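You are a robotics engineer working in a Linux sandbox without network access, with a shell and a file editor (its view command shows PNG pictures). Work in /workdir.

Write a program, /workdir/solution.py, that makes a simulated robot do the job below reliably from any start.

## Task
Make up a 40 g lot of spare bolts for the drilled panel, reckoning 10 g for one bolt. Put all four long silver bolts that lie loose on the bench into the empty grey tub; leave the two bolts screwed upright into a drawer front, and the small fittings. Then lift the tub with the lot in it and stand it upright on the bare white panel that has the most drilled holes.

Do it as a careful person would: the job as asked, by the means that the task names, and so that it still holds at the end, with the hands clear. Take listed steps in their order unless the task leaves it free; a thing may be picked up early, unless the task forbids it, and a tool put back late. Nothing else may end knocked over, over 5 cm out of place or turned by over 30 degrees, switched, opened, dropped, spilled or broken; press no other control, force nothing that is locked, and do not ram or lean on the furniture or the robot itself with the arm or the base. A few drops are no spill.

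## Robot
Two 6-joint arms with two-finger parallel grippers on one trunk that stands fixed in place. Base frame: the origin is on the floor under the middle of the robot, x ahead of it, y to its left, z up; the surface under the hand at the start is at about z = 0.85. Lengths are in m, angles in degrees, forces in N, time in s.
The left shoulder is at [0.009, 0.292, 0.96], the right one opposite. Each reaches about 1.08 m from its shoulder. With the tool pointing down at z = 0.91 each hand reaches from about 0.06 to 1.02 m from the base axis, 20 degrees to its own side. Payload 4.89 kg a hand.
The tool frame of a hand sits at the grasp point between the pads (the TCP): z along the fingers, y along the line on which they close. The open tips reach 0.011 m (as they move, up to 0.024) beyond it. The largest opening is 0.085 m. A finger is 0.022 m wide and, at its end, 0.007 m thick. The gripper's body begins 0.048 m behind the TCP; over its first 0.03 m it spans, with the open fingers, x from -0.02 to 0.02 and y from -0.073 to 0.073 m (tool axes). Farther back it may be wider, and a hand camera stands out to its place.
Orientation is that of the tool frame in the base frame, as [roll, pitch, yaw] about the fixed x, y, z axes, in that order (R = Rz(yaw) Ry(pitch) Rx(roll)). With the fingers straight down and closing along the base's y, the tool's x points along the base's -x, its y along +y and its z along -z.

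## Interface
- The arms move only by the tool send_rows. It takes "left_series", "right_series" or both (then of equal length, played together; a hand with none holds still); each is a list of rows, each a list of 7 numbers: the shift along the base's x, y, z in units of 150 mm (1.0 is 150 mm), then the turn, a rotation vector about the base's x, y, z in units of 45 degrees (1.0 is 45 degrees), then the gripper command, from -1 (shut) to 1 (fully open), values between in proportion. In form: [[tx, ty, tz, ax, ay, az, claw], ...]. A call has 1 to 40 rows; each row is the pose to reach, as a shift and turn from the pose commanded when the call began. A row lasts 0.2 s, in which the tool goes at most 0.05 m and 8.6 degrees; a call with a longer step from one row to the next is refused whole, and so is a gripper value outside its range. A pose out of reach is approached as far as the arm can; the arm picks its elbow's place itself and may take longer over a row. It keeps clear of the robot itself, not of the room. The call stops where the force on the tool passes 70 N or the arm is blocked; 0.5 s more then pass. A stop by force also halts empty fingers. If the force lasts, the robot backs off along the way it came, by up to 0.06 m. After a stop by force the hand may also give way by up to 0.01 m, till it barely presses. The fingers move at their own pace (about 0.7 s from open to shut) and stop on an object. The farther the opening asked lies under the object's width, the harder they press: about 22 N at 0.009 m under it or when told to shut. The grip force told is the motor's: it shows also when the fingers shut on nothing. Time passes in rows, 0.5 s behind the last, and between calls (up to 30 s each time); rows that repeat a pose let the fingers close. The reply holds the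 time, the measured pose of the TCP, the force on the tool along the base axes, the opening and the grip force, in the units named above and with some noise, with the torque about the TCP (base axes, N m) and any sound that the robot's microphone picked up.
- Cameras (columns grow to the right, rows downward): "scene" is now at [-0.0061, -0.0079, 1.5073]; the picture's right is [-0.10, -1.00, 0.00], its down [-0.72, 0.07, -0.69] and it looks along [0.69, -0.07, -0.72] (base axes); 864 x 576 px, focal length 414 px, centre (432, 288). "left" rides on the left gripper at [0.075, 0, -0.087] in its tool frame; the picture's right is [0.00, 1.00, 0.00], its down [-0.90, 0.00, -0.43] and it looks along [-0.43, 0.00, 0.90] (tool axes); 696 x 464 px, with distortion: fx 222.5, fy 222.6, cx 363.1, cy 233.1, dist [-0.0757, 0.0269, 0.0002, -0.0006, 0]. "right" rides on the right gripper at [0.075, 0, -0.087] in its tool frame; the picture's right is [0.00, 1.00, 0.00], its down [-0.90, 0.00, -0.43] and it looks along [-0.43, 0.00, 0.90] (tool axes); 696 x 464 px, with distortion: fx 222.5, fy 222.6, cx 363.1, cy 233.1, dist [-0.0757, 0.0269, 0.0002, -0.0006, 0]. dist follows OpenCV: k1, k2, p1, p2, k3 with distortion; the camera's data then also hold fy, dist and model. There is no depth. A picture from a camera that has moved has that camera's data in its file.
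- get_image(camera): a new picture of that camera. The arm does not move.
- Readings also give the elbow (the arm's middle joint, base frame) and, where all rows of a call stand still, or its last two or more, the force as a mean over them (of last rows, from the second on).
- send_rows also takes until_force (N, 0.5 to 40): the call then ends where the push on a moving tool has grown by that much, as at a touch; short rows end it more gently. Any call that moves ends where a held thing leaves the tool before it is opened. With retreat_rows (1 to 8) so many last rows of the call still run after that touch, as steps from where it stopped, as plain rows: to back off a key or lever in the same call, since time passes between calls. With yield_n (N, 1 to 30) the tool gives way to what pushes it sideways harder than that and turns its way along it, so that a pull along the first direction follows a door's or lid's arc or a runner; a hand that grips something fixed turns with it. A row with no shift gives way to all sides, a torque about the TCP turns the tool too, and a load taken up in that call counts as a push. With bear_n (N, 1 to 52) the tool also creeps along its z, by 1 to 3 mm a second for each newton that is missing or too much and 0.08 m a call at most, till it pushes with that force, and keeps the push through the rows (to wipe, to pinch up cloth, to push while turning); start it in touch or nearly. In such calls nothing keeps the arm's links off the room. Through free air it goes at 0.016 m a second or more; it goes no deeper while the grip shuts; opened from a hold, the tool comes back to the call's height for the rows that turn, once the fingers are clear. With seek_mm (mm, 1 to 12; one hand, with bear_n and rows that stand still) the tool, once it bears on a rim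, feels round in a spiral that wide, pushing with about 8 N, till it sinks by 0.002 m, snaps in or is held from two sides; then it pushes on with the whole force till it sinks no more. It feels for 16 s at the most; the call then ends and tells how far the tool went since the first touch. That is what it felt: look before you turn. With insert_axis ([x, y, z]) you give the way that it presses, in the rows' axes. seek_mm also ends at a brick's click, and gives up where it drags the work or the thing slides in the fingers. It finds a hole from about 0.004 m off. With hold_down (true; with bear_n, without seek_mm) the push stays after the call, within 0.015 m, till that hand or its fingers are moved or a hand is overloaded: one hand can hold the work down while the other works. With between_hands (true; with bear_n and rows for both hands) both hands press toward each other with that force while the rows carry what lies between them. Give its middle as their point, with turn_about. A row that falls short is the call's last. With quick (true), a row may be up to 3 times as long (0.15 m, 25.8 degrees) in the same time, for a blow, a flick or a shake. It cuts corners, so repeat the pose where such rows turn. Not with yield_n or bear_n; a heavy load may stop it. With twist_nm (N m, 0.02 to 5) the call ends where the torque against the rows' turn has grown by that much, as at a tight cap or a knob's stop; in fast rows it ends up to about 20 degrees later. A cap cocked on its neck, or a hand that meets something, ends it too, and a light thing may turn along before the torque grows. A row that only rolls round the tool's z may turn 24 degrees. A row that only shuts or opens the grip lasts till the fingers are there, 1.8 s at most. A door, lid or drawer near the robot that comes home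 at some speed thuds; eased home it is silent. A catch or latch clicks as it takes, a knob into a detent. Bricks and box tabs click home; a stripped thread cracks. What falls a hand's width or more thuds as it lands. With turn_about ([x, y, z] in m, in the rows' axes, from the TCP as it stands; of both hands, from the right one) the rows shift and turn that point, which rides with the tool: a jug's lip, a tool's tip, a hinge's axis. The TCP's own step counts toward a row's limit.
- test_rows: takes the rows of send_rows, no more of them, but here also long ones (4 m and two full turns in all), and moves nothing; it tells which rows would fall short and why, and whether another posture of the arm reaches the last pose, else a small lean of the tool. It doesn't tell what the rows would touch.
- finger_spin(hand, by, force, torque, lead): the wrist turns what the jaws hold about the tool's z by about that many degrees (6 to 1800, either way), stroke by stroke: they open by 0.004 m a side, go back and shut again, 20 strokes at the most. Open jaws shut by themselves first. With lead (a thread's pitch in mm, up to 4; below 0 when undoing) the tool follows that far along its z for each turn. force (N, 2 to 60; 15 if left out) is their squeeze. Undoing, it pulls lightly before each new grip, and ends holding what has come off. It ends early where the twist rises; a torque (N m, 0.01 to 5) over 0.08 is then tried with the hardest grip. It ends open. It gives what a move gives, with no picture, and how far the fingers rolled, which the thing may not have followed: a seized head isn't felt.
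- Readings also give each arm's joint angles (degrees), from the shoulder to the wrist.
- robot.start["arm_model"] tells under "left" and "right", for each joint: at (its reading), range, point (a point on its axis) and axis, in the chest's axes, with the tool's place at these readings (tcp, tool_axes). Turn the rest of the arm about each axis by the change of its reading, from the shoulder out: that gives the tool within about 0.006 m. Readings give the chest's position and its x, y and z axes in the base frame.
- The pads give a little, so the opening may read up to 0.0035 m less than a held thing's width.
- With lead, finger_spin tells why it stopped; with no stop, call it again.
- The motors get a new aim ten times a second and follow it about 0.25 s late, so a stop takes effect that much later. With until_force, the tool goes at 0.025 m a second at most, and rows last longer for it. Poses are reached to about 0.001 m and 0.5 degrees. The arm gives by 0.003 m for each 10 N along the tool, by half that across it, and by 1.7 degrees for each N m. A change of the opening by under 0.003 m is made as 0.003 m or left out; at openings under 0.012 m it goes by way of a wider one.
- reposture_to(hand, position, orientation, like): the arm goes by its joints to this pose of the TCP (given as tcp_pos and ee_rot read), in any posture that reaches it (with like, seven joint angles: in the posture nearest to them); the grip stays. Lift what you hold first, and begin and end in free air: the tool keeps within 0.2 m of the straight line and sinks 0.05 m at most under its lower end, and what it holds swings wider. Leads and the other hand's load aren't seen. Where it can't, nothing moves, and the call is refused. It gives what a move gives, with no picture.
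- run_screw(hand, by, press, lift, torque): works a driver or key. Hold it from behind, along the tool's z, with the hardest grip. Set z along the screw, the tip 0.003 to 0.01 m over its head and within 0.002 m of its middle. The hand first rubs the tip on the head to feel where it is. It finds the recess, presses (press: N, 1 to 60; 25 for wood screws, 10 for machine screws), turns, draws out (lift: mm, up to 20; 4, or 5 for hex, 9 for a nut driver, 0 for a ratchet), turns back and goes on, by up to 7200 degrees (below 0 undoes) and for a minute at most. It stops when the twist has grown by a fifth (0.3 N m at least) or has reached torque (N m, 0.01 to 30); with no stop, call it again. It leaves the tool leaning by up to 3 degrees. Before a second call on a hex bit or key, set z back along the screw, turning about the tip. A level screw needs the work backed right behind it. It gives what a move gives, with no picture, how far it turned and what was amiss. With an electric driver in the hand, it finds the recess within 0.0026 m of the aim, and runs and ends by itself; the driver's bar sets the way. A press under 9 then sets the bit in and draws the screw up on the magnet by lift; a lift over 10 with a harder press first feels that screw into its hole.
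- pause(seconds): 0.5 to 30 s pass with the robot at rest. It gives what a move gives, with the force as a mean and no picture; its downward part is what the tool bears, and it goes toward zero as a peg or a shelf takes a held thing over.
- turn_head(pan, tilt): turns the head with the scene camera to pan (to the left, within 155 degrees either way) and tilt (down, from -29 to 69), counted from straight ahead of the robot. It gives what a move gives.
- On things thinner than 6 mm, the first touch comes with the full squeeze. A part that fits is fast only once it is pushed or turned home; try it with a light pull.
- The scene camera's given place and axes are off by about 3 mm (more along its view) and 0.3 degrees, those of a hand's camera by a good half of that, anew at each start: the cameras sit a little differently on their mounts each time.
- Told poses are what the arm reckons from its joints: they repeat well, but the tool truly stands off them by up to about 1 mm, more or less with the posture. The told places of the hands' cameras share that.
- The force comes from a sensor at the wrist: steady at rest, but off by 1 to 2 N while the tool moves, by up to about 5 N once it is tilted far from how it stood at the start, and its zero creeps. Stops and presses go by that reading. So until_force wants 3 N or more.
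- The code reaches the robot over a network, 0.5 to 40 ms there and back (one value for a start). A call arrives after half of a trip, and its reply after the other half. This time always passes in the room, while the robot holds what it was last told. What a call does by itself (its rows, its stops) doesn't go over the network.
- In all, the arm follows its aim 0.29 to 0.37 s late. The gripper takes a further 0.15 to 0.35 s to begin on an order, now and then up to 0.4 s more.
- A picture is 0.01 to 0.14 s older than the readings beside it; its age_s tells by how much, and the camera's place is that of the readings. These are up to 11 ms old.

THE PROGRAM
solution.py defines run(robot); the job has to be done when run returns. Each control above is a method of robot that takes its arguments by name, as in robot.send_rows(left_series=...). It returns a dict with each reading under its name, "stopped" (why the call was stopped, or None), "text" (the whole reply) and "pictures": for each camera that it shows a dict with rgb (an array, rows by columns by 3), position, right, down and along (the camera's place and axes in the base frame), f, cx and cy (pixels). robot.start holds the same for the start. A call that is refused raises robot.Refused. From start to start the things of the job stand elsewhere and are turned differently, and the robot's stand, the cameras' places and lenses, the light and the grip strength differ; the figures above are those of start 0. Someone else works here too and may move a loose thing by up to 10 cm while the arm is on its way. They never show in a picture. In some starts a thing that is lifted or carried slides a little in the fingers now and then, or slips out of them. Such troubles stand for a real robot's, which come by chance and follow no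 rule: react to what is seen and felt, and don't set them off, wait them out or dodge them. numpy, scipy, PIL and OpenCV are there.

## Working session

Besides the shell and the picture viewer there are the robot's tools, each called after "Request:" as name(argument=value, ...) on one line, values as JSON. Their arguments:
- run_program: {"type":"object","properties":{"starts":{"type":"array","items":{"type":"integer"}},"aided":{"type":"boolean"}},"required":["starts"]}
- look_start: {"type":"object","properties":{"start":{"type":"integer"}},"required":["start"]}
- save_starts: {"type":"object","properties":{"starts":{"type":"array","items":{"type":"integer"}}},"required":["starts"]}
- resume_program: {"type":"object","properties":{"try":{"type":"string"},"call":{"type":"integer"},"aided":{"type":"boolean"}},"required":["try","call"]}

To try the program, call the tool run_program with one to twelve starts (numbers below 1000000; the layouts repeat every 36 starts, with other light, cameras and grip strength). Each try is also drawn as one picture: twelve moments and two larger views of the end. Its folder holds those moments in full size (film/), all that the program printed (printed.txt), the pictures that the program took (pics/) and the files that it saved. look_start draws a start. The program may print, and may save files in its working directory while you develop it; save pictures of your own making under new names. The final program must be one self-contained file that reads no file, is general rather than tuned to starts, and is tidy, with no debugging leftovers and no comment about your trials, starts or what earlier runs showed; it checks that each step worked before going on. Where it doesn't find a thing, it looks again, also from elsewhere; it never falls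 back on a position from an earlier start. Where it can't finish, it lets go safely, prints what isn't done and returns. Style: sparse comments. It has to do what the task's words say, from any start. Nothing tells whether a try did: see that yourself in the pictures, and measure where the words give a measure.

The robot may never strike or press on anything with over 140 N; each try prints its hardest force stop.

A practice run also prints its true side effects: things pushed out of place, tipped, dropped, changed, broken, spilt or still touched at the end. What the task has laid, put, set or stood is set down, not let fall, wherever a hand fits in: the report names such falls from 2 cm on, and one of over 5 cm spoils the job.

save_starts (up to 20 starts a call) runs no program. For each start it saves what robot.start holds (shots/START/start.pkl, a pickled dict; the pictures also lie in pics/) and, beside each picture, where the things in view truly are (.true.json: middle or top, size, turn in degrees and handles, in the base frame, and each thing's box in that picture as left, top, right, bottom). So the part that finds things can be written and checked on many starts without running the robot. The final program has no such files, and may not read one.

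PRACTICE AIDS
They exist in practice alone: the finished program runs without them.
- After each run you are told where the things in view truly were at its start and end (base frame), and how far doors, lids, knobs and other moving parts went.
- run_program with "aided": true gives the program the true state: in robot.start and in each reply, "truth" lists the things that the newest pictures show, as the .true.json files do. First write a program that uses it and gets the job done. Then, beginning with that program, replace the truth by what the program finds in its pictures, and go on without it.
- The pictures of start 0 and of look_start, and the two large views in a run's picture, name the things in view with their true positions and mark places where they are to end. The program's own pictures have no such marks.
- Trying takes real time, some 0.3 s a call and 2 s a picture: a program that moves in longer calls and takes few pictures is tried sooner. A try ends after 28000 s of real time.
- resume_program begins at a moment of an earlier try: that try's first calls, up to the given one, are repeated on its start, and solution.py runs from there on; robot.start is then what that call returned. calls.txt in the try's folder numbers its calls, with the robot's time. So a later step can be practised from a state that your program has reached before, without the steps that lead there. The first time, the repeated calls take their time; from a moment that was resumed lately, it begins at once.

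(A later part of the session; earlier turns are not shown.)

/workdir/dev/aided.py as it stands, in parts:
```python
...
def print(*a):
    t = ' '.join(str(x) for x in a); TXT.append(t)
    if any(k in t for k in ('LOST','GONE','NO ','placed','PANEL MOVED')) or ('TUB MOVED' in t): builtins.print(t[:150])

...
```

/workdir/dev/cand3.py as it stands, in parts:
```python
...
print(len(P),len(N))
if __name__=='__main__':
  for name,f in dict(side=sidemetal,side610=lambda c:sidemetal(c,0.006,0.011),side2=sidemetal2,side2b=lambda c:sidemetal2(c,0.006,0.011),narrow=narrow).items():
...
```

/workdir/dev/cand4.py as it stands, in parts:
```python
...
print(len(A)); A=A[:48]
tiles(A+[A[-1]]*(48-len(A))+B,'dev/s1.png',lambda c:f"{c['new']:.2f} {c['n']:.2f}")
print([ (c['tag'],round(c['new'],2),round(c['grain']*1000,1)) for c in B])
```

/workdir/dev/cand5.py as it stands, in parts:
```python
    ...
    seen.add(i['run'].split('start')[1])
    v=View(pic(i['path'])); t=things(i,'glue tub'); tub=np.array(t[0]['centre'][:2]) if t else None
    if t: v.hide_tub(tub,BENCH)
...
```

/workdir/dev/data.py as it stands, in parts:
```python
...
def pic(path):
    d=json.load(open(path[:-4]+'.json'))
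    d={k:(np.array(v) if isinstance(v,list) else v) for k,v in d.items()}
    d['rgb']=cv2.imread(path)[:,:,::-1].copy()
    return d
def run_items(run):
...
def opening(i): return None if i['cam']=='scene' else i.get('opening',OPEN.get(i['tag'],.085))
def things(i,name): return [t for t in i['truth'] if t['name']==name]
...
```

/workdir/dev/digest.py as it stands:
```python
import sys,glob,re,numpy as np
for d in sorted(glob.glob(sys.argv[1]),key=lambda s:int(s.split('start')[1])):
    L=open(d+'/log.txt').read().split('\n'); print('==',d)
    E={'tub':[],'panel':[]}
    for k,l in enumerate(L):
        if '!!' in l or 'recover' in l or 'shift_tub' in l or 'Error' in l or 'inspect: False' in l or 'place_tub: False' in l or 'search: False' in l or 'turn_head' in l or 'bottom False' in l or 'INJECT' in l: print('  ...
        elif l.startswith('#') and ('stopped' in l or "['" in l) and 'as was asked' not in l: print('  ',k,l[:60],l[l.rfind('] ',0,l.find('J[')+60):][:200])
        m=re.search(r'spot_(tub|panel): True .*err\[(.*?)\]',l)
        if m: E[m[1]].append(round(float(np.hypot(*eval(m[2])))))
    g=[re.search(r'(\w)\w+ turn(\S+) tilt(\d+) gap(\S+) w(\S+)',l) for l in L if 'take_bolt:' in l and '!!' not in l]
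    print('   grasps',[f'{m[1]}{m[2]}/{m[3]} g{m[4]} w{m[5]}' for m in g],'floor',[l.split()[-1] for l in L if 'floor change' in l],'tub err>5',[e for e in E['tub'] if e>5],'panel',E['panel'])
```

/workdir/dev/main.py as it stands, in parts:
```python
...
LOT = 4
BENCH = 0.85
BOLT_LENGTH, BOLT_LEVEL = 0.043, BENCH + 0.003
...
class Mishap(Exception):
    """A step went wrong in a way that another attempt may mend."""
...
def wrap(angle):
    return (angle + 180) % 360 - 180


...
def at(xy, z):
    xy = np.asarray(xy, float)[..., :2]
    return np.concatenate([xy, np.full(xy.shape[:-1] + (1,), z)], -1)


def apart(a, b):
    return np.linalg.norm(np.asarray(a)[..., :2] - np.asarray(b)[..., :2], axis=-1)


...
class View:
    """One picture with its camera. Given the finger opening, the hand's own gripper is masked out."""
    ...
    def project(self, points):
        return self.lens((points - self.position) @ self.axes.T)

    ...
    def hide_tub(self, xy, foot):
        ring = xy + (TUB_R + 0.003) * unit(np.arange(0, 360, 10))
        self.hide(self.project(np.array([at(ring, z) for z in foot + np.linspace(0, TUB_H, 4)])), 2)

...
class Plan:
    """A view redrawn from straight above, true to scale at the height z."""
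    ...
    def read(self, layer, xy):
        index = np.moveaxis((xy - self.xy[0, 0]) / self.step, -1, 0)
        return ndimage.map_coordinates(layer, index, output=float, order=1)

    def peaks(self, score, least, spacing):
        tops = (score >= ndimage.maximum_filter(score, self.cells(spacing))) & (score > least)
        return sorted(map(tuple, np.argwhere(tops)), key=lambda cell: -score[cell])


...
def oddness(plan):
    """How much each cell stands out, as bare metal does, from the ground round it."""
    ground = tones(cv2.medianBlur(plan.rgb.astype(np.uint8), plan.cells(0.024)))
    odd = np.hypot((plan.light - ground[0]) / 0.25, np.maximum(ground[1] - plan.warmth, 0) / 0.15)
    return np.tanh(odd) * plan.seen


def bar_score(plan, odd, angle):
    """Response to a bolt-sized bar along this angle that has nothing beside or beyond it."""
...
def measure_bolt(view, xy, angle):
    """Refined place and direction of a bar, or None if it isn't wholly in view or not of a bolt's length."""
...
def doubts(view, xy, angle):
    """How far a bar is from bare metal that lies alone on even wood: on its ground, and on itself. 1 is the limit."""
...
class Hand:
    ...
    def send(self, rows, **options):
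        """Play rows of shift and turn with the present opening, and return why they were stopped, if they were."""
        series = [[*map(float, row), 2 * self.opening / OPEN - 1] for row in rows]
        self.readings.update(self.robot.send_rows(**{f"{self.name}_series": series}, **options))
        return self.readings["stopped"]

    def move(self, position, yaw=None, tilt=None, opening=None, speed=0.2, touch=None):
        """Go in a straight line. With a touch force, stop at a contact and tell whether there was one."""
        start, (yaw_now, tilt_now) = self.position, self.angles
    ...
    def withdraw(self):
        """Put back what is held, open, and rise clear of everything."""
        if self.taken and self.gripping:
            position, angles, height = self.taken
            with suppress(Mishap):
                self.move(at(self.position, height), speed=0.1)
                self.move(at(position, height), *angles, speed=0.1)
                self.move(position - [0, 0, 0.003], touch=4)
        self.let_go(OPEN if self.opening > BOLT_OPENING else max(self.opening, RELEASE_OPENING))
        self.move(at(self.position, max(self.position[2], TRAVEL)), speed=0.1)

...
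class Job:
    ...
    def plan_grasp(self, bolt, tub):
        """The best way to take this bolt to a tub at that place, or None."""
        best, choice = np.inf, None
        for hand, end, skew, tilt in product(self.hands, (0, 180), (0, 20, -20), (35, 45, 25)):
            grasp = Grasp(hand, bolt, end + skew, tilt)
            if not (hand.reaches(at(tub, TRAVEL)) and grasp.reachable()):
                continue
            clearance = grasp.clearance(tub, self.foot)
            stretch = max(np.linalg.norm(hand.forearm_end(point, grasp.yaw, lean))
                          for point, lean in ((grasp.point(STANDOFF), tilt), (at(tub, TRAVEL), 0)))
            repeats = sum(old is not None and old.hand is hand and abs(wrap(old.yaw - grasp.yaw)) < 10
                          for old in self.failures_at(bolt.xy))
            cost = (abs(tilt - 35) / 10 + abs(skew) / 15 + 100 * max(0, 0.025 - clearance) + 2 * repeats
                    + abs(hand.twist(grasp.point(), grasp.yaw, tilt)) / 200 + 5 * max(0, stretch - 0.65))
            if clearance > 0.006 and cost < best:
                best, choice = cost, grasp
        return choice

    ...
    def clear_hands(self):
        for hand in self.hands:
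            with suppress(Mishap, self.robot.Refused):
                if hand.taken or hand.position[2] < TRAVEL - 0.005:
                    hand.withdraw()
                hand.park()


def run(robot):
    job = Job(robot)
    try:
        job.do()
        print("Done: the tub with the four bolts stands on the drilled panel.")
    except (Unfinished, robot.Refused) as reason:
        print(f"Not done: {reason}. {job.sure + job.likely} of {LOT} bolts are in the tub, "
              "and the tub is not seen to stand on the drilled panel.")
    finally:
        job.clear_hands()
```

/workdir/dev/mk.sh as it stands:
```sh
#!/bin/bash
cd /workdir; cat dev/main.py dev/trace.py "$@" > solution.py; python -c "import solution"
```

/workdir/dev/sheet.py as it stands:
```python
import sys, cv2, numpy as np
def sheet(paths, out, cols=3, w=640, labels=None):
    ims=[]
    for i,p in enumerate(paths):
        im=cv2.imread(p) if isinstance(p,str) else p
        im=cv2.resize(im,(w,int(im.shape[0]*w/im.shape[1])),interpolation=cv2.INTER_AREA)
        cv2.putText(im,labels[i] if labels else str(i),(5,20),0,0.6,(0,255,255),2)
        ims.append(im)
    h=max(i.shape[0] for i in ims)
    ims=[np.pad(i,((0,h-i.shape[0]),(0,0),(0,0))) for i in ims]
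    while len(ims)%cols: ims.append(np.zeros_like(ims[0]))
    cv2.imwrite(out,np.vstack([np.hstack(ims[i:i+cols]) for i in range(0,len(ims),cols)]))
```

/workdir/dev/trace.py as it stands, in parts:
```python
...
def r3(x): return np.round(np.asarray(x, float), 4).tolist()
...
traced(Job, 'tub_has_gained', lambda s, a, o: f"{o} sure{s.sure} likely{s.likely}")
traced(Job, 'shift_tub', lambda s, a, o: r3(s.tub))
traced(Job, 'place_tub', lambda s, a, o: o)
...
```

```bash
cd /workdir && cat > dev/at.py <<'E'
import sys; sys.path.insert(0,'dev')
from data import *
from main import *
from sheet import sheet
def numbered(run):
    I=run_items(run); ns=[int(l.split()[0][1:]) for l in open(run+'/log.txt') if ' picture ' in l and l[0]=='#']
    return dict(zip(ns,I))
def why(v,xy):
    plan = Plan(v, np.array(xy), 0.17, BOLT_LEVEL, 0.001)
    odd, angles = oddness(plan), np.arange(0, 180, 12)
    scores = np.array([bar_score(plan, odd, angle) for angle in angles]); best=scores.max(0)
    for cell in plan.peaks(best, 0.1, 0.04):
        rough = plan.xy[cell], angles[scores[:, cell[0], cell[1]].argmax()]
        if apart(rough[0],xy)>0.025: continue
        fine=measure_bolt(v,*rough)
        print('score',best[cell],rough,doubts(v,*rough),fine,fine and doubts(v,*fine))
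    return plan,odd
if __name__=='__main__':
    N=numbered(sys.argv[1]); ims=[]
    for a in sys.argv[2:]:
        n,*xy=a.split(','); i=N[int(n)]; im=cv2.imread(i['path']); print(n,i['path'])
        ims.append(im)
        if xy:
            xy=np.array(xy,float); v=View(pic(i['path']),opening(i))
            for t in things(i,'glue tub'): v.hide_tub(np.array(t['centre'][:2]),BENCH)
            p=v.project(at(xy[None],BOLT_LEVEL))[0]; cv2.circle(im,(int(p[0]),int(p[1])),30,(0,255,0),1)
            plan,odd=why(v,xy); s=np.s_[110:231,110:231]
            ims.append(cv2.resize(np.hstack([plan.rgb[s][:,:,::-1].astype(np.uint8),np.repeat((odd[s]*255).astype(np.uint8)[...,None],3,2)]),(696,348)))
    sheet(ims,'dev/s1.png',2,696)
E
python dev/at.py runs/010_start14 29,0.347,0.556 32
```

```text
29 runs/010_start14/pics/036_left.png
score 0.42946798 (array([0.342, 0.553]), np.int64(60)) (np.float64(1.9793866361890522), np.float64(0.8690526144845145)) (array([0.34380263, 0.55600009]), np.int64(59)) (np.float64(1.8851113745144437), np.float64(0.4229121889386856))
32 runs/010_start14/pics/040_scene.png
```

View /workdir/dev/s1.png

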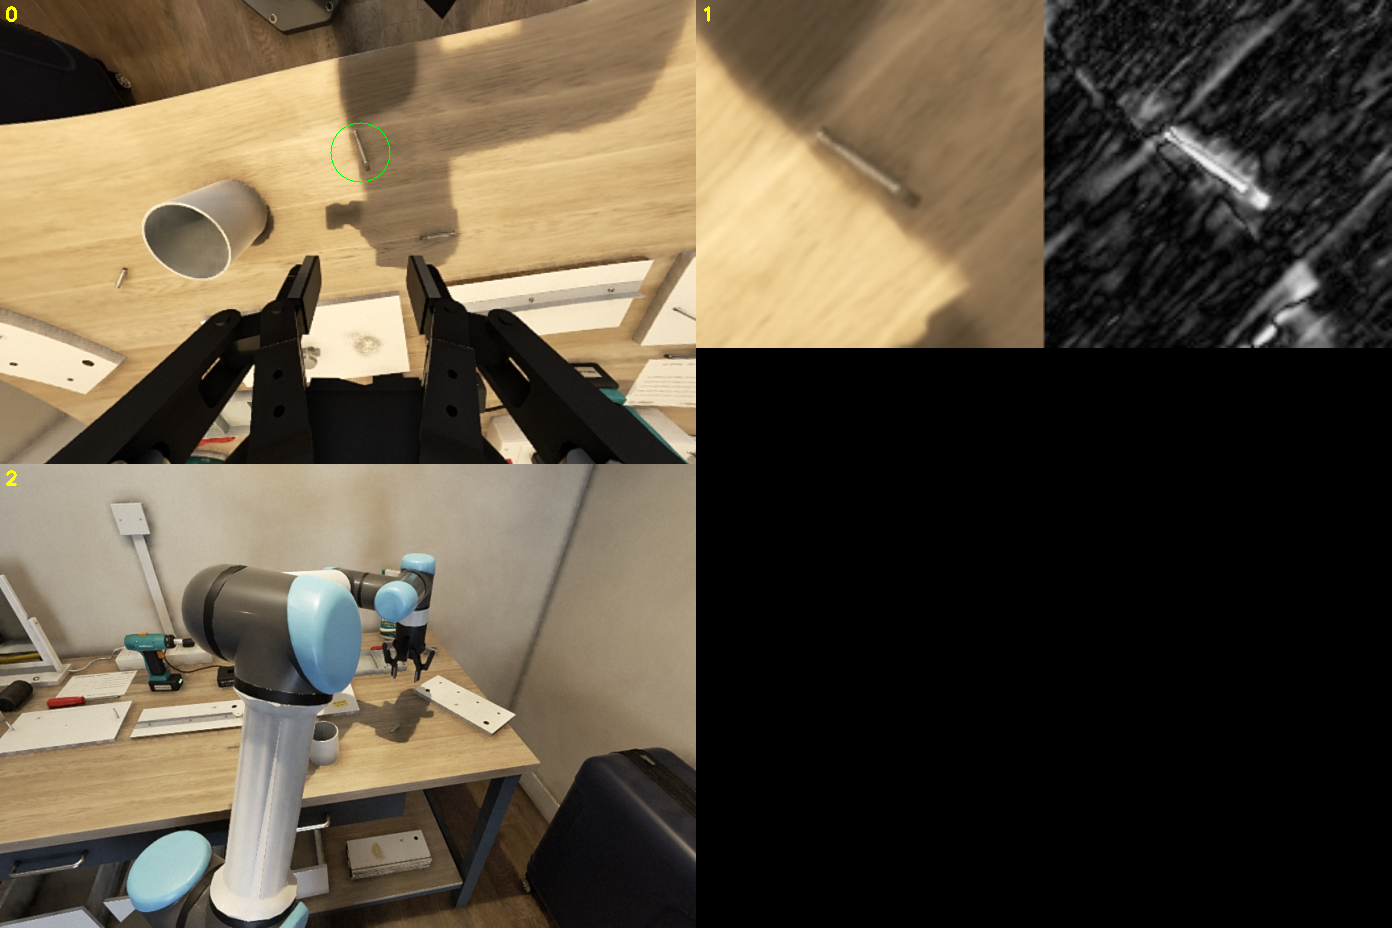

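```bash
cd /workdir && python - <<'E'
s=open('dev/main.py').read()
def rep(a,b):
    global s
    assert s.count(a)==1,(s.count(a),a); s=s.replace(a,b)
rep("(0, 180), (0, 20, -20), (35, 45, 25))","(0, 180), (0, 10, -10, 20, -20), (35, 45, 25))")
rep("abs(skew) / 15","abs(skew) / 8")
rep("abs(wrap(old.yaw - grasp.yaw)) < 10","abs(wrap(old.yaw - grasp.yaw)) < 15")
rep('''        print(f"Not done: {reason}. {job.sure + job.likely} of {LOT} bolts are in the tub, "
              "and the tub is not seen to stand on the drilled panel.")''','''        print(f"Not done: {reason}. {job.sure} of {LOT} bolts are known to be in the tub, "
              "and the tub is not seen to stand on the drilled panel.")''')
open('dev/main.py','w').write(s)
s=open('dev/trace.py').read()
rep("lambda s, a, o: r3(s.tub))","lambda s, a, o: f'{o} {r3(s.tub)}')")
open('dev/trace.py','w').write(s)
E
dev/mk.sh dev/inject.py
```

```text
(no output)
```

Request:
run_program(starts=[1,2,3], aided=true)

```text
start 1: the program ran to its end; ended at 406 s after 225 calls; force stops 0; side effects: none; picture: runs/011_start1/film.png
truly, at the start (base frame, m): spare cam bolt middle [0.557, 0.362, 0.853], turned -135.0 degrees; glue tub middle [0.631, 0.446, 0.893], turned 30.0 degrees; spare cam bolt middle [0.347, 0.556, 0.853], turned -35.0 degrees; spare cam bolt middle [0.373, 0.687, 0.853], turned -135.0 degrees; drilled panel middle [0.85, 0.249, 0.857], turned -104.0 degrees; drawer knob middle [0.638, 0.659, 0.871], turned -44.0 degrees; side panel runner roller middle [0.462, 0.765, 0.868], turned to 0.0 degrees (shut 0.0, open 360.0); inspection sticker middle [0.678, 0.557, 0.862], turned -38.0 degrees; plain drawer front middle [0.638, 0.659, 0.856], turned -44.0 degrees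; right bench drawer middle [0.485, 0.584, 0.729], slid to 0.0 (shut 0.0, open 0.38)
truly, at the end (base frame, m): spare cam bolt middle [0.854, 0.24, 0.872], turned 14.0 degrees; glue tub middle [0.85, 0.25, 0.908], turned 12.0 degrees; spare cam bolt middle [0.873, 0.246, 0.89], turned 172.0 degrees; spare cam bolt middle [0.859, 0.259, 0.876], turned -57.0 degrees; spare cam bolt middle [0.856, 0.273, 0.874], turned 83.0 degrees; drilled panel middle [0.85, 0.249, 0.857], turned -104.0 degrees
truly, parts that move: side panel runner roller turns from 0 (shut) to 360 (open) degrees: 0 at the start, 0 to 0 on the way, 0 at the end; right bench drawer slides from 0 (shut) to 380 (open) mm: 0 at the start, 0 to 0 on the way, 0 at the end; screwdriver bit turns from 0 (shut) to 360 (open) degrees: 0 at the start, 0 to 0 on the way, 0 at the end; clutch collar turns from 0 (shut) to 315 (open) degrees: 315 at the start, 315 to 315 on the way, 315 at the end; screwdriver trigger slides from 0 (shut) to 7 (open) mm: -0 at the start, -0 to -0 on the way, -0 at the end
Trying again: the load slipped out.
Trying again: the load slipped out.
Done: the tub with the four bolts stands on the drilled panel.

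start 2: the program ran to its end; ended at 309 s after 169 calls; force stops 0; side effects: none; picture: runs/011_start2/film.png
truly, at the start (base frame, m): spare cam bolt middle [0.6, -0.188, 0.853], turned 180.0 degrees; glue tub middle [0.554, 0.175, 0.893], turned -104.0 degrees; spare cam bolt middle [0.692, -0.271, 0.853], turned -140.0 degrees; spare cam bolt middle [0.588, 0.098, 0.853], turned -80.0 degrees; spare cam bolt middle [0.7, 0.172, 0.853], turned 180.0 degrees; drilled panel middle [0.695, -0.397, 0.857], turned -168.0 degrees
truly, at the end (base frame, m): spare cam bolt middle [0.685, -0.374, 0.872], turned -66.0 degrees; glue tub middle [0.695, -0.396, 0.908], turned -155.0 degrees; spare cam bolt middle [0.679, -0.404, 0.872], turned 9.0 degrees; spare cam bolt middle [0.7, -0.404, 0.872], turned -130.0 degrees; spare cam bolt middle [0.708, -0.389, 0.875], turned 16.0 degrees; drilled panel middle [0.695, -0.397, 0.857], turned -168.0 degrees
truly, parts that move: side panel runner roller turns from 0 (shut) to 360 (open) degrees: 0 at the start, 0 to 0 on the way, 0 at the end; right bench drawer slides from 0 (shut) to 380 (open) mm: 0 at the start, 0 to 0 on the way, 0 at the end; screwdriver bit turns from 0 (shut) to 360 (open) degrees: 0 at the start, 0 to 0 on the way, 0 at the end; clutch collar turns from 0 (shut) to 315 (open) degrees: 315 at the start, 315 to 315 on the way, 315 at the end; left bench drawer slides from 0 (shut) to 380 (open) mm: 0 at the start, 0 to 0 on the way, 0 at the end; screwdriver trigger slides from 0 (shut) to 7 (open) mm: -0 at the start, -0 to -0 on the way, -0 at the end
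Trying again: the load slipped out.
Trying again: the hand fell short.
Done: the tub with the four bolts stands on the drilled panel.

start 3: the program ran to its end; ended at 582 s after 295 calls; force stops 0; side effects: none; picture: runs/011_start3/film.png
truly, at the start (base frame, m): spare cam bolt middle [0.6, -0.138, 0.853], turned 180.0 degrees; glue tub middle [0.707, 0.113, 0.893], turned -134.0 degrees; spare cam bolt middle [0.692, -0.221, 0.853], turned -140.0 degrees; spare cam bolt middle [0.588, 0.148, 0.853], turned -80.0 degrees; spare cam bolt middle [0.7, 0.222, 0.853], turned 180.0 degrees; drilled panel middle [0.739, -0.424, 0.857], turned -90.0 degrees
truly, at the end (base frame, m): glue tub middle [0.738, -0.425, 0.908], turned 175.0 degrees; drilled panel middle [0.739, -0.424, 0.857], turned -90.0 degrees
truly, parts that move: side panel runner roller turns from 0 (shut) to 360 (open) degrees: 0 at the start, 0 to 0 on the way, 0 at the end; right bench drawer slides from 0 (shut) to 380 (open) mm: 0 at the start, 0 to 0 on the way, 0 at the end; screwdriver bit turns from 0 (shut) to 360 (open) degrees: 0 at the start, 0 to 0 on the way, 0 at the end; clutch collar turns from 0 (shut) to 315 (open) degrees: 315 at the start, 315 to 315 on the way, 315 at the end; spray bottle trigger turns from 0 (shut) to 20 (open) degrees: -0 at the start, -0 to -0 on the way, -0 at the end; screwdriver trigger slides from 0 (shut) to 7 (open) mm: -0 at the start, -0 to -0 on the way, -0 at the end; left bench drawer slides from 0 (shut) to 380 (open) mm: 0 at the start, 0 to 0 on the way, 0 at the end; direction switch slides from 0 (shut) to 12 (open) mm: 0 at the start, 0 to 0 on the way, 0 at the end
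Trying again: the load slipped out.
Trying again: the hand fell short.
Done: the tub with the four bolts stands on the drilled panel.
```

```bash
cd /workdir && python dev/digest.py 'runs/011_start*'; for s in 2 3; do grep -A9 'INJECT tub' runs/011_start$s/log.txt | cut -c1-200; done; grep -h 'spot_bolts' runs/011_start3/log.txt | grep -v '\[\]' | tail -8 | cut -c1-200
```

```text
== runs/011_start1
   37 INJECT bolt_over 0 3
   39    !! release_in_tub: Mishap('the load slipped out')
   61    recover: sure0 likely1
   109 INJECT bolt_lift 3 9
   111    !! take_bolt: Mishap('the load slipped out')
   133    recover: sure1 likely1
   204 #122 turn_head {'pan': 59.8, 'tilt': 45}
   206 #124 turn_head {'pan': 24.8, 'tilt': 50.7}
   210 #125 turn_head {'pan': -10.2, 'tilt': 45}
   212 #127 turn_head {'pan': 24.8, 'tilt': 50.7}
   265    search: False
   292    shift_tub: True [0.6013, 0.3013]
   300 #174 turn_head {'pan': 59.8, 'tilt': 45}
   302 #176 turn_head {'pan': 24.8, 'tilt': 50.7}
   306 #177 turn_head {'pan': -10.2, 'tilt': 45}
   308 #179 turn_head {'pan': 24.8, 'tilt': 50.7}
   361    search: False
   grasps ['l0/35 g0.033 w0.006', 'l180/35 g0.016 w0.006', 'l0/35 g0.189 w0.006', 'l0/35 g0.308 w0.006'] floor ['82', '70', '11', '201', '190', '964'] tub err>5 [8, 9, 8] panel [13, 13, 13, 13, 9, 12, 13, 13, 11, 10, 10, 2, 2, 2]
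== runs/011_start2
   64 INJECT bolt_rim 3 5
   66    !! release_in_tub: Mishap('the load slipped out')
   88    recover: sure1 likely0
   220 INJECT tub_over 0 1
   222    !! place_tub: Mishap('the hand fell short')
   239    recover: sure4 likely0
   grasps ['l0/35 g0.010 w0.0059', 'l0/35 g0.038 w0.0059', 'l0/35 g0.053 w0.0059', 'l0/35 g0.183 w0.0059', 'r180/35 g0.418 w0.0059'] floor ['170', '39', '228', '226', '406'] tub err>5 [] panel [6, 6, 6, 3, 3, 6, 6, 1, 3, 1]
== runs/011_start3
   141 INJECT bolt_over 0 3
   143    !! release_in_tub: Mishap('the load slipped out')
   165    recover: sure3 likely1
   173 #105 turn_head {'pan': 23.3, 'tilt': 45}
   175 #107 turn_head {'pan': -11.7, 'tilt': 53.3}
   179 #108 turn_head {'pan': -46.7, 'tilt': 45}
   181 #110 turn_head {'pan': -11.7, 'tilt': 53.3}
   241    search: False
   256 INJECT tub_lift 1 3
   258    !! shift_tub: Mishap('the hand fell short')
   274    recover: sure3 likely1
   279 #163 turn_head {'pan': 23.3, 'tilt': 45}
   281 #165 turn_head {'pan': -11.7, 'tilt': 53.3}
   285 #166 turn_head {'pan': -46.7, 'tilt': 45}
   287 #168 turn_head {'pan': -11.7, 'tilt': 53.3}
   348    search: False
   375    shift_tub: True [0.5994, 0.2186]
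   383 #221 turn_head {'pan': 23.3, 'tilt': 45}
   385 #223 turn_head {'pan': -11.7, 'tilt': 53.3}
   389 #224 turn_head {'pan': -46.7, 'tilt': 45}
   391 #226 turn_head {'pan': -11.7, 'tilt': 53.3}
   475    search: False
   grasps ['l180/35 g0.074 w0.0059', 'l0/35 g0.065 w0.0059', 'l0/35 g0.095 w0.0059', 'r180/35 g0.271 w0.0059'] floor ['159', '215', '301', '328', '661'] tub err>5 [6, 6, 6, 6, 6, 6, 6, 6, 6, 6, 6] panel [4, 4, 5, 8, 4, 4, 4, 4, 8, 5, 5, 5, 8, 5, 4, 2, 4, 2]
INJECT tub_over 0 1
#135 238.3 right n7  P[0.6962, -0.3994, 0.9575] R[179.4, 0.2, 170.2] F[0.7, -0.3, -0.2] w0.0756 J[-10.5, 22.2, 0.0, 91.0, 113.4, 89.4, -0.7]  
   !! place_tub: Mishap('the hand fell short')
#136 239.4 left n2  P[0.3768, 0.568, 1.1996] R[179.8, 0.3, -179.9] F[0.1, 0.3, 0.1] w0.0851 J[-47.7, -22.2, 0.0, 99.3, 77.4, 89.9, -47.6]  
#137 240.2 left n1  P[0.3768, 0.568, 1.1996] R[179.8, 0.3, -179.9] F[-0.3, 0.3, 0.2] w0.0851 J[-47.7, -22.2, 0.0, 99.3, 77.4, 89.9, -47.6]  
#138 241.2 right n1  P[0.6962, -0.3996, 0.9577] R[179.8, 0.3, 170.2] F[0.1, 0.8, 1.5] w0.0756 J[-10.4, 22.2, 0.0, 91.0, 113.5, 89.8, -0.6]  
#139 245.8 right n20  P[0.6016, -0.0153, 0.9562] R[-179.5, 0.4, -156.0] F[0.9, 0.1, -1.5] w0.0756 J[25.5, 27.3, 0.0, 83.6, 111.3, 90.5, 1.5]  
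#140 248.5 right n10  P[0.5558, 0.1765, 0.9568] R[-179.9, 0.2, -139.3] F[-0.2, -0.1, -1.3] w0.0756 J[40.3, 41.2, 0.0, 60.9, 102.2, 90.1, -0.4]  
#141 250.1 right n2 4 P[0.5558, 0.1768, 0.9429] R[-180.0, 0.3, -139.3] F[0.6, -0.4, -0.3] w0.0756 J[40.3, 41.6, 0.0, 62.2, 104.1, 90.0, -0.4] stopped in row 2 (right hand): the force on the tool chang
#142 251.6 right n2  P[0.5558, 0.1768, 0.9428] R[-180.0, 0.3, -139.3] F[0.2, -0.2, -1.1] w0.0851 J[40.3, 41.6, 0.0, 62.2, 104.1, 90.0, -0.4]  
INJECT tub_lift 1 3
#150 277.3 right n8  P[0.705, 0.1118, 0.9293] R[-179.9, 0.2, -149.5] F[0.2, -0.4, 1.0] w0.0756 J[30.3, 52.1, 0.0, 45.2, 97.5, 90.1, -0.2]  
   !! shift_tub: Mishap('the hand fell short')
#151 278.3 left n2  P[0.3773, 0.5677, 1.1995] R[-180.0, 0.0, 179.9] F[0.1, 0.1, -0.8] w0.0849 J[-47.5, -22.0, 0.0, 99.1, 77.2, 90.0, -47.6]  
#152 279.1 left n1  P[0.3773, 0.5677, 1.1995] R[-180.0, 0.0, 179.9] F[-0.1, -0.1, -0.9] w0.0849 J[-47.5, -22.0, 0.0, 99.1, 77.2, 90.0, -47.6]  
#153 280.1 right n2  P[0.7051, 0.1117, 0.9565] R[179.8, -0.1, -149.5] F[-0.3, -0.3, -0.1] w0.0756 J[30.2, 51.8, 0.0, 41.7, 93.4, 89.8, -0.3]  
#154 280.9 right n1  P[0.705, 0.112, 0.9574] R[-179.4, 0.0, -149.5] F[-0.7, -0.1, -0.2] w0.0756 J[30.5, 51.9, 0.0, 41.5, 93.3, 90.6, -0.1]  
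#155 282.9 right n2 4 P[0.7053, 0.1116, 0.9294] R[179.9, 0.0, -149.5] F[-0.2, -0.3, 1.5] w0.0756 J[30.2, 52.3, 0.0, 44.8, 97.1, 89.9, -0.3] stopped in row 2 (right hand): the force on the tool changed
#156 284.3 right n2  P[0.7053, 0.1116, 0.9293] R[179.9, 0.0, -149.5] F[-0.2, -0.3, 0.8] w0.0853 J[30.2, 52.3, 0.0, 44.8, 97.1, 89.9, -0.3]  
#157 285.9 right n5  P[0.7054, 0.1118, 1.0097] R[179.9, 0.0, -149.5] F[0.0, 0.0, 0.5] w0.0853 J[30.2, 51.9, 0.0, 33.8, 85.7, 89.9, -0.3]  
   spot_bolts: ['[0.5887, 0.1478] a9 d0.40 err[0.7, -0.2] yaw-80.0 tilt90']
   spot_bolts: ['[0.7011, 0.2218] a91 d0.39 err[1.1, -0.2] yaw180.0 tilt90', '[0.5888, 0.1465] a11 d0.40 err[0.8, -1.5] yaw-80.0 tilt90']
   spot_bolts: ['[0.6997, 0.2204] a89 d0.39 err[-0.3, -1.6] yaw180.0 tilt90']
   spot_bolts: ['[0.6996, 0.2189] a91 d0.39 err[-0.4, -3.1] yaw180.0 tilt90']
   spot_bolts: ['[0.6906, -0.2239] a131 d0.41 err[-1.4, -2.9] yaw-140.0 tilt90', '[0.5987, -0.1397] a89 d0.38 err[-1.3, -1.7] yaw180.0 tilt90']
   spot_bolts: ['[0.6915, -0.224] a129 d0.34 err[-0.5, -3.0] yaw-140.0 tilt90', '[0.5992, -0.1401] a91 d0.38 err[-0.8, -2.1] yaw180.0 tilt90']
   spot_bolts: ['[0.6902, -0.2195] a131 d0.34 err[-1.8, 1.5] yaw-140.0 tilt90']
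   spot_bolts: ['[0.6904, -0.2192] a129 d0.34 err[-1.6, 1.8] yaw-140.0 tilt90']
```

```bash
cd /workdir && python - <<'E'
s=open('dev/main.py').read()
def rep(a,b):
    global s
    assert s.count(a)==1,(s.count(a),a); s=s.replace(a,b)
rep('''        self.readings.update(self.robot.send_rows(**{f"{self.name}_series": series}, **options))
''','''        try:
            self.readings.update(self.robot.send_rows(**{f"{self.name}_series": series}, **options))
        except self.robot.Refused as refusal:
            raise Mishap(f"a move was refused ({refusal})") from refusal
''')
rep("with suppress(Mishap, self.robot.Refused):","with suppress(Mishap):")
open('dev/main.py','w').write(s)
E
dev/mk.sh
```

```text
(no output)
```

Request:
run_program(starts=[16,17,18,19,36,37,38,39,40,41,42,43], aided=true)

```text
start 16: the program ran to its end; ended at 230 s after 120 calls; force stops 0; side effects: none; picture: runs/012_start16/film.png
truly, at the start (base frame, m): spare cam bolt middle [0.6, -0.188, 0.853], turned 180.0 degrees; glue tub middle [0.719, 0.014, 0.893], turned -86.0 degrees; spare cam bolt middle [0.692, -0.271, 0.853], turned -140.0 degrees; spare cam bolt middle [0.588, 0.098, 0.853], turned -80.0 degrees; spare cam bolt middle [0.7, 0.172, 0.853], turned 180.0 degrees; drilled panel middle [0.854, -0.415, 0.857], turned 112.0 degrees; inspection sticker middle [0.823, -0.136, 0.862], turned -83.0 degrees
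truly, at the end (base frame, m): spare cam bolt middle [0.857, -0.427, 0.875], turned 133.0 degrees; glue tub middle [0.853, -0.416, 0.908], turned -113.0 degrees; spare cam bolt middle [0.834, -0.428, 0.872], turned 26.0 degrees; spare cam bolt middle [0.859, -0.414, 0.872], turned -84.0 degrees; spare cam bolt middle [0.863, -0.427, 0.875], turned -174.0 degrees; drilled panel middle [0.854, -0.415, 0.857], turned 112.0 degrees
truly, parts that move: side panel runner roller turns from 0 (shut) to 360 (open) degrees: 0 at the start, 0 to 0 on the way, 0 at the end; right bench drawer slides from 0 (shut) to 380 (open) mm: 0 at the start, 0 to 0 on the way, 0 at the end; screwdriver bit turns from 0 (shut) to 360 (open) degrees: 0 at the start, 0 to 0 on the way, 0 at the end; clutch collar turns from 0 (shut) to 315 (open) degrees: 315 at the start, 315 to 315 on the way, 315 at the end
Done: the tub with the four bolts stands on the drilled panel.

start 17: the program ran to its end; ended at 215 s after 120 calls; force stops 0; side effects: none; picture: runs/012_start17/film.png
truly, at the start (base frame, m): spare cam bolt middle [0.6, -0.138, 0.853], turned 180.0 degrees; glue tub middle [0.595, 0.061, 0.893], turned -100.0 degrees; spare cam bolt middle [0.692, -0.221, 0.853], turned -140.0 degrees; spare cam bolt middle [0.588, 0.148, 0.853], turned -80.0 degrees; spare cam bolt middle [0.7, 0.222, 0.853], turned 180.0 degrees; drilled panel middle [0.742, -0.397, 0.857], turned 24.0 degrees; side panel runner roller middle [0.818, 0.214, 0.868], turned to 0.0 degrees (shut 0.0, open 360.0)
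truly, at the end (base frame, m): spare cam bolt middle [0.737, -0.398, 0.877], turned 163.0 degrees; glue tub middle [0.74, -0.398, 0.908], turned -138.0 degrees; spare cam bolt middle [0.74, -0.382, 0.877], turned -109.0 degrees; spare cam bolt middle [0.742, -0.411, 0.872], turned -133.0 degrees; spare cam bolt middle [0.717, -0.399, 0.872], turned 7.0 degrees; drilled panel middle [0.742, -0.397, 0.857], turned 24.0 degrees
truly, parts that move: side panel runner roller turns from 0 (shut) to 360 (open) degrees: 0 at the start, 0 to 0 on the way, 0 at the end; right bench drawer slides from 0 (shut) to 380 (open) mm: 0 at the start, 0 to 0 on the way, 0 at the end; screwdriver bit turns from 0 (shut) to 360 (open) degrees: 0 at the start, 0 to 0 on the way, 0 at the end; clutch collar turns from 0 (shut) to 315 (open) degrees: 315 at the start, 315 to 315 on the way, 315 at the end
Done: the tub with the four bolts stands on the drilled panel.

start 18: the program ran to its end; ended at 219 s after 117 calls; force stops 0; side effects: none; picture: runs/012_start18/film.png
truly, at the start (base frame, m): spare cam bolt middle [0.6, -0.188, 0.853], turned -180.0 degrees; glue tub middle [0.56, -0.007, 0.893], turned 141.0 degrees; spare cam bolt middle [0.588, 0.098, 0.853], turned -80.0 degrees; spare cam bolt middle [0.7, 0.172, 0.853], turned -180.0 degrees; drilled panel middle [0.676, -0.466, 0.857], turned 84.0 degrees
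truly, at the end (base frame, m): glue tub middle [0.675, -0.464, 0.908], turned 97.0 degrees; spare cam bolt middle [0.663, -0.447, 0.872], turned 118.0 degrees; drilled panel middle [0.676, -0.466, 0.857], turned 84.0 degrees
truly, parts that move: right bench drawer slides from 0 (shut) to 380 (open) mm: 0 at the start, 0 to 0 on the way, 0 at the end; side panel runner roller turns from 0 (shut) to 360 (open) degrees: 0 at the start, 0 to 0 on the way, 0 at the end; screwdriver bit turns from 0 (shut) to 360 (open) degrees: 0 at the start, 0 to 0 on the way, 0 at the end; clutch collar turns from 0 (shut) to 315 (open) degrees: 315 at the start, 315 to 315 on the way, 315 at the end
Done: the tub with the four bolts stands on the drilled panel.

start 19: the program ran to its end; ended at 220 s after 118 calls; force stops 0; side effects: none; picture: runs/012_start19/film.png
truly, at the start (base frame, m): spare cam bolt middle [0.6, -0.188, 0.853], turned -180.0 degrees; glue tub middle [0.621, -0.042, 0.893], turned 110.0 degrees; spare cam bolt middle [0.692, -0.271, 0.853], turned -140.0 degrees; spare cam bolt middle [0.588, 0.098, 0.853], turned -80.0 degrees; spare cam bolt middle [0.7, 0.172, 0.853], turned -180.0 degrees; drilled panel middle [0.767, -0.488, 0.857], turned 56.0 degrees
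truly, at the end (base frame, m): glue tub middle [0.766, -0.489, 0.908], turned 66.0 degrees; spare cam bolt middle [0.769, -0.5, 0.875], turned -176.0 degrees; drilled panel middle [0.767, -0.488, 0.857], turned 56.0 degrees
truly, parts that move: right bench drawer slides from 0 (shut) to 380 (open) mm: 0 at the start, 0 to 0 on the way, 0 at the end; side panel runner roller turns from 0 (shut) to 360 (open) degrees: 0 at the start, 0 to 0 on the way, 0 at the end; clutch collar turns from 0 (shut) to 315 (open) degrees: 315 at the start, 315 to 315 on the way, 315 at the end
Done: the tub with the four bolts stands on the drilled panel.

start 36: the program ran to its end; ended at 205 s after 117 calls; force stops 0; side effects: none; picture: runs/012_start36/film.png
truly, at the start (base frame, m): spare cam bolt middle [0.6, -0.138, 0.853], turned -180.0 degrees; glue tub middle [0.674, -0.115, 0.893], turned -8.0 degrees; spare cam bolt middle [0.692, -0.221, 0.853], turned -140.0 degrees; spare cam bolt middle [0.588, 0.148, 0.853], turned -80.0 degrees; spare cam bolt middle [0.7, 0.222, 0.853], turned -180.0 degrees; drilled panel middle [0.75, -0.428, 0.857], turned 107.0 degrees
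truly, at the end (base frame, m): glue tub middle [0.752, -0.428, 0.908], turned -36.0 degrees; spare cam bolt middle [0.763, -0.439, 0.872], turned 165.0 degrees; spare cam bolt middle [0.753, -0.415, 0.878], turned -168.0 degrees; drilled panel middle [0.75, -0.428, 0.857], turned 107.0 degrees
truly, parts that move: right bench drawer slides from 0 (shut) to 380 (open) mm: 0 at the start, 0 to 0 on the way, 0 at the end; side panel runner roller turns from 0 (shut) to 360 (open) degrees: 0 at the start, 0 to 0 on the way, 0 at the end
Done: the tub with the four bolts stands on the drilled panel.

start 37: the program ran to its end; ended at 195 s after 110 calls; force stops 0; side effects: none; picture: runs/012_start37/film.png
truly, at the start (base frame, m): spare cam bolt middle [0.557, 0.362, 0.853], turned -135.0 degrees; glue tub middle [0.631, 0.446, 0.893], turned 30.0 degrees; spare cam bolt middle [0.681, 0.369, 0.853], turned -95.0 degrees; spare cam bolt middle [0.347, 0.556, 0.853], turned -35.0 degrees; spare cam bolt middle [0.373, 0.687, 0.853], turned -135.0 degrees; drilled panel middle [0.85, 0.249, 0.857], turned -104.0 degrees; side panel runner roller middle [0.462, 0.765, 0.868], turned to 0.0 degrees (shut 0.0, open 360.0); drawer knob middle [0.638, 0.659, 0.871], turned -44.0 degrees; plain drawer front middle [0.638, 0.659, 0.856], turned -44.0 degrees; inspection sticker middle [0.678, 0.557, 0.862], turned -38.0 degrees; drawer runner middle [0.368, 0.864, 0.867], turned -46.0 degrees; runner side panel middle [0.382, 0.877, 0.856], turned -46.0 degrees; amber-label battery middle [0.649, 0.838, 0.882], turned -125.0 degrees; screwdriver bit middle [0.493, 1.017, 1.018], turned to 0.0 degrees (shut 0.0, open 360.0); right bench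 drawer middle [0.485, 0.584, 0.729], slid to 0.0 (shut 0.0, open 0.38)
truly, at the end (base frame, m): spare cam bolt middle [0.849, 0.23, 0.872], turned -107.0 degrees; glue tub middle [0.849, 0.248, 0.908], turned 12.0 degrees; spare cam bolt middle [0.858, 0.246, 0.872], turned 72.0 degrees; spare cam bolt middle [0.856, 0.258, 0.875], turned -62.0 degrees; spare cam bolt middle [0.855, 0.271, 0.875], turned -107.0 degrees; drilled panel middle [0.85, 0.249, 0.857], turned -104.0 degrees
truly, parts that move: side panel runner roller turns from 0 (shut) to 360 (open) degrees: 0 at the start, 0 to 0 on the way, 0 at the end; screwdriver bit turns from 0 (shut) to 360 (open) degrees: 0 at the start, 0 to 0 on the way, 0 at the end; right bench drawer slides from 0 (shut) to 380 (open) mm: 0 at the start, 0 to 0 on the way, 0 at the end; clutch collar turns from 0 (shut) to 315 (open) degrees: 315 at the start, 315 to 315 on the way, 315 at the end
Done: the tub with the four bolts stands on the drilled panel.

start 38: the program ran to its end; ended at 196 s after 111 calls; force stops 0; side effects: none; picture: runs/012_start38/film.png
truly, at the start (base frame, m): spare cam bolt middle [0.6, -0.188, 0.853], turned -180.0 degrees; glue tub middle [0.554, 0.175, 0.893], turned -104.0 degrees; spare cam bolt middle [0.692, -0.271, 0.853], turned -140.0 degrees; spare cam bolt middle [0.588, 0.098, 0.853], turned -80.0 degrees; spare cam bolt middle [0.7, 0.172, 0.853], turned -180.0 degrees; drilled panel middle [0.695, -0.397, 0.857], turned -168.0 degrees; side panel runner roller middle [0.818, 0.164, 0.868], turned to 0.0 degrees (shut 0.0, open 360.0)
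truly, at the end (base frame, m): spare cam bolt middle [0.703, -0.395, 0.876], turned -180.0 degrees; glue tub middle [0.695, -0.395, 0.908], turned -154.0 degrees; spare cam bolt middle [0.684, -0.404, 0.876], turned 13.0 degrees; spare cam bolt middle [0.701, -0.404, 0.872], turned 52.0 degrees; spare cam bolt middle [0.677, -0.4, 0.872], turned -4.0 degrees; drilled panel middle [0.695, -0.397, 0.857], turned -168.0 degrees
truly, parts that move: side panel runner roller turns from 0 (shut) to 360 (open) degrees: 0 at the start, 0 to 0 on the way, 0 at the end; right bench drawer slides from 0 (shut) to 380 (open) mm: 0 at the start, 0 to 0 on the way, 0 at the end; screwdriver bit turns from 0 (shut) to 360 (open) degrees: 0 at the start, 0 to 0 on the way, 0 at the end; clutch collar turns from 0 (shut) to 315 (open) degrees: 315 at the start, 315 to 315 on the way, 315 at the end
Done: the tub with the four bolts stands on the drilled panel.

start 39: the program ran to its end; ended at 324 s after 172 calls; force stops 0; side effects: none; picture: runs/012_start39/film.png
truly, at the start (base frame, m): spare cam bolt middle [0.6, -0.138, 0.853], turned 180.0 degrees; glue tub middle [0.707, 0.113, 0.893], turned -134.0 degrees; spare cam bolt middle [0.588, 0.148, 0.853], turned -80.0 degrees; spare cam bolt middle [0.7, 0.222, 0.853], turned 180.0 degrees; drilled panel middle [0.739, -0.424, 0.857], turned -90.0 degrees
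truly, at the end (base frame, m): spare cam bolt middle [0.721, -0.409, 0.872], turned -45.0 degrees; glue tub middle [0.737, -0.423, 0.908], turned -171.0 degrees; spare cam bolt middle [0.729, -0.432, 0.875], turned 145.0 degrees; spare cam bolt middle [0.745, -0.424, 0.872], turned -114.0 degrees; spare cam bolt middle [0.749, -0.418, 0.877], turned 149.0 degrees; drilled panel middle [0.739, -0.424, 0.857], turned -90.0 degrees
truly, parts that move: side panel runner roller turns from 0 (shut) to 360 (open) degrees: 0 at the start, 0 to 0 on the way, 0 at the end; right bench drawer slides from 0 (shut) to 380 (open) mm: 0 at the start, 0 to 0 on the way, 0 at the end; screwdriver bit turns from 0 (shut) to 360 (open) degrees: 0 at the start, 0 to 0 on the way, 0 at the end; clutch collar turns from 0 (shut) to 315 (open) degrees: 315 at the start, 315 to 315 on the way, 315 at the end
Trying again: the bolt or the tub has moved.
Trying again: the bolt or the tub has moved.
Trying again: the bolt or the tub has moved.
Done: the tub with the four bolts stands on the drilled panel.

start 40: the program ran to its end; ended at 192 s after 111 calls; force stops 0; side effects: none; picture: runs/012_start40/film.png
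truly, at the start (base frame, m): spare cam bolt middle [0.592, 0.327, 0.853], turned -135.0 degrees; glue tub middle [0.427, 0.436, 0.893], turned -169.0 degrees; spare cam bolt middle [0.716, 0.334, 0.853], turned -95.0 degrees; spare cam bolt middle [0.382, 0.521, 0.853], turned -35.0 degrees; spare cam bolt middle [0.409, 0.652, 0.853], turned -135.0 degrees; drilled panel middle [0.82, 0.2, 0.857], turned -100.0 degrees; drawer knob middle [0.673, 0.624, 0.871], turned -44.0 degrees; side panel runner roller middle [0.497, 0.73, 0.868], turned to 0.0 degrees (shut 0.0, open 360.0)
truly, at the end (base frame, m): spare cam bolt middle [0.818, 0.197, 0.876], turned -13.0 degrees; glue tub middle [0.82, 0.202, 0.908], turned 161.0 degrees; spare cam bolt middle [0.832, 0.201, 0.878], turned -133.0 degrees; spare cam bolt middle [0.831, 0.201, 0.872], turned 139.0 degrees; drilled panel middle [0.82, 0.2, 0.857], turned -100.0 degrees
truly, parts that move: side panel runner roller turns from 0 (shut) to 360 (open) degrees: 0 at the start, 0 to 0 on the way, 0 at the end; right bench drawer slides from 0 (shut) to 380 (open) mm: 0 at the start, 0 to 0 on the way, 0 at the end; screwdriver bit turns from 0 (shut) to 360 (open) degrees: 0 at the start, 0 to 0 on the way, 0 at the end; clutch collar turns from 0 (shut) to 315 (open) degrees: 315 at the start, 315 to 315 on the way, 315 at the end
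Done: the tub with the four bolts stands on the drilled panel.

start 41: the program ran to its end; ended at 213 s after 117 calls; force stops 0; side effects: none; picture: runs/012_start41/film.png
truly, at the start (base frame, m): spare cam bolt middle [0.6, -0.138, 0.853], turned -180.0 degrees; glue tub middle [0.714, -0.09, 0.893], turned 12.0 degrees; spare cam bolt middle [0.588, 0.148, 0.853], turned -80.0 degrees; spare cam bolt middle [0.7, 0.222, 0.853], turned -180.0 degrees; drilled panel middle [0.823, -0.365, 0.857], turned 172.0 degrees; side panel runner roller middle [0.818, 0.214, 0.868], turned to 0.0 degrees (shut 0.0, open 360.0)
truly, at the end (base frame, m): glue tub middle [0.821, -0.364, 0.908], turned -21.0 degrees; spare cam bolt middle [0.836, -0.382, 0.876], turned -54.0 degrees; drilled panel middle [0.823, -0.365, 0.857], turned 172.0 degrees
truly, parts that move: side panel runner roller turns from 0 (shut) to 360 (open) degrees: 0 at the start, 0 to 0 on the way, 0 at the end; right bench drawer slides from 0 (shut) to 380 (open) mm: 0 at the start, 0 to 0 on the way, 0 at the end
Done: the tub with the four bolts stands on the drilled panel.

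start 42: the program ran to its end; ended at 428 s after 229 calls; force stops 0; side effects: none; picture: runs/012_start42/film.png
truly, at the start (base frame, m): spare cam bolt middle [0.6, -0.138, 0.853], turned 180.0 degrees; glue tub middle [0.542, 0.029, 0.893], turned -89.0 degrees; spare cam bolt middle [0.692, -0.221, 0.853], turned -140.0 degrees; spare cam bolt middle [0.588, 0.148, 0.853], turned -80.0 degrees; spare cam bolt middle [0.7, 0.222, 0.853], turned 180.0 degrees; drilled panel middle [0.73, -0.428, 0.857], turned 61.0 degrees; side panel runner roller middle [0.818, 0.214, 0.868], turned to 0.0 degrees (shut 0.0, open 360.0); drawer runner middle [0.821, 0.35, 0.867], turned -91.0 degrees
truly, at the end (base frame, m): spare cam bolt middle [0.729, -0.449, 0.872], turned 87.0 degrees; glue tub middle [0.73, -0.428, 0.908], turned -121.0 degrees; spare cam bolt middle [0.74, -0.429, 0.872], turned -122.0 degrees; spare cam bolt middle [0.742, -0.42, 0.876], turned -163.0 degrees; drilled panel middle [0.73, -0.428, 0.857], turned 61.0 degrees
truly, parts that move: side panel runner roller turns from 0 (shut) to 360 (open) degrees: 0 at the start, 0 to 0 on the way, 0 at the end; right bench drawer slides from 0 (shut) to 380 (open) mm: 0 at the start, 0 to 0 on the way, 0 at the end; screwdriver bit turns from 0 (shut) to 360 (open) degrees: 0 at the start, 0 to 0 on the way, 0 at the end; clutch collar turns from 0 (shut) to 315 (open) degrees: 315 at the start, 315 to 315 on the way, 315 at the end; screwdriver trigger slides from 0 (shut) to 7 (open) mm: -0 at the start, -0 to -0 on the way, -0 at the end
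Trying again: the load slipped out.
Done: the tub with the four bolts stands on the drilled panel.

start 43: the program ran to its end; ended at 208 s after 115 calls; force stops 0; side effects: none; picture: runs/012_start43/film.png
truly, at the start (base frame, m): spare cam bolt middle [0.6, -0.138, 0.853], turned 180.0 degrees; glue tub middle [0.709, 0.124, 0.893], turned -74.0 degrees; spare cam bolt middle [0.692, -0.221, 0.853], turned -140.0 degrees; spare cam bolt middle [0.588, 0.148, 0.853], turned -80.0 degrees; spare cam bolt middle [0.7, 0.222, 0.853], turned 180.0 degrees; drilled panel middle [0.639, -0.438, 0.857], turned 107.0 degrees
truly, at the end (base frame, m): spare cam bolt middle [0.656, -0.448, 0.875], turned -18.0 degrees; glue tub middle [0.634, -0.44, 0.908], turned -118.0 degrees; spare cam bolt middle [0.65, -0.447, 0.877], turned -15.0 degrees; spare cam bolt middle [0.637, -0.453, 0.876], turned 84.0 degrees; spare cam bolt middle [0.636, -0.441, 0.872], turned 139.0 degrees; drilled panel middle [0.639, -0.438, 0.857], turned 107.0 degrees
truly, parts that move: side panel runner roller turns from 0 (shut) to 360 (open) degrees: 0 at the start, 0 to 0 on the way, 0 at the end; right bench drawer slides from 0 (shut) to 380 (open) mm: 0 at the start, 0 to 0 on the way, 0 at the end; screwdriver bit turns from 0 (shut) to 360 (open) degrees: 0 at the start, 0 to 0 on the way, 0 at the end; clutch collar turns from 0 (shut) to 315 (open) degrees: 315 at the start, 315 to 315 on the way, 315 at the end
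Done: the tub with the four bolts stands on the drilled panel.
```

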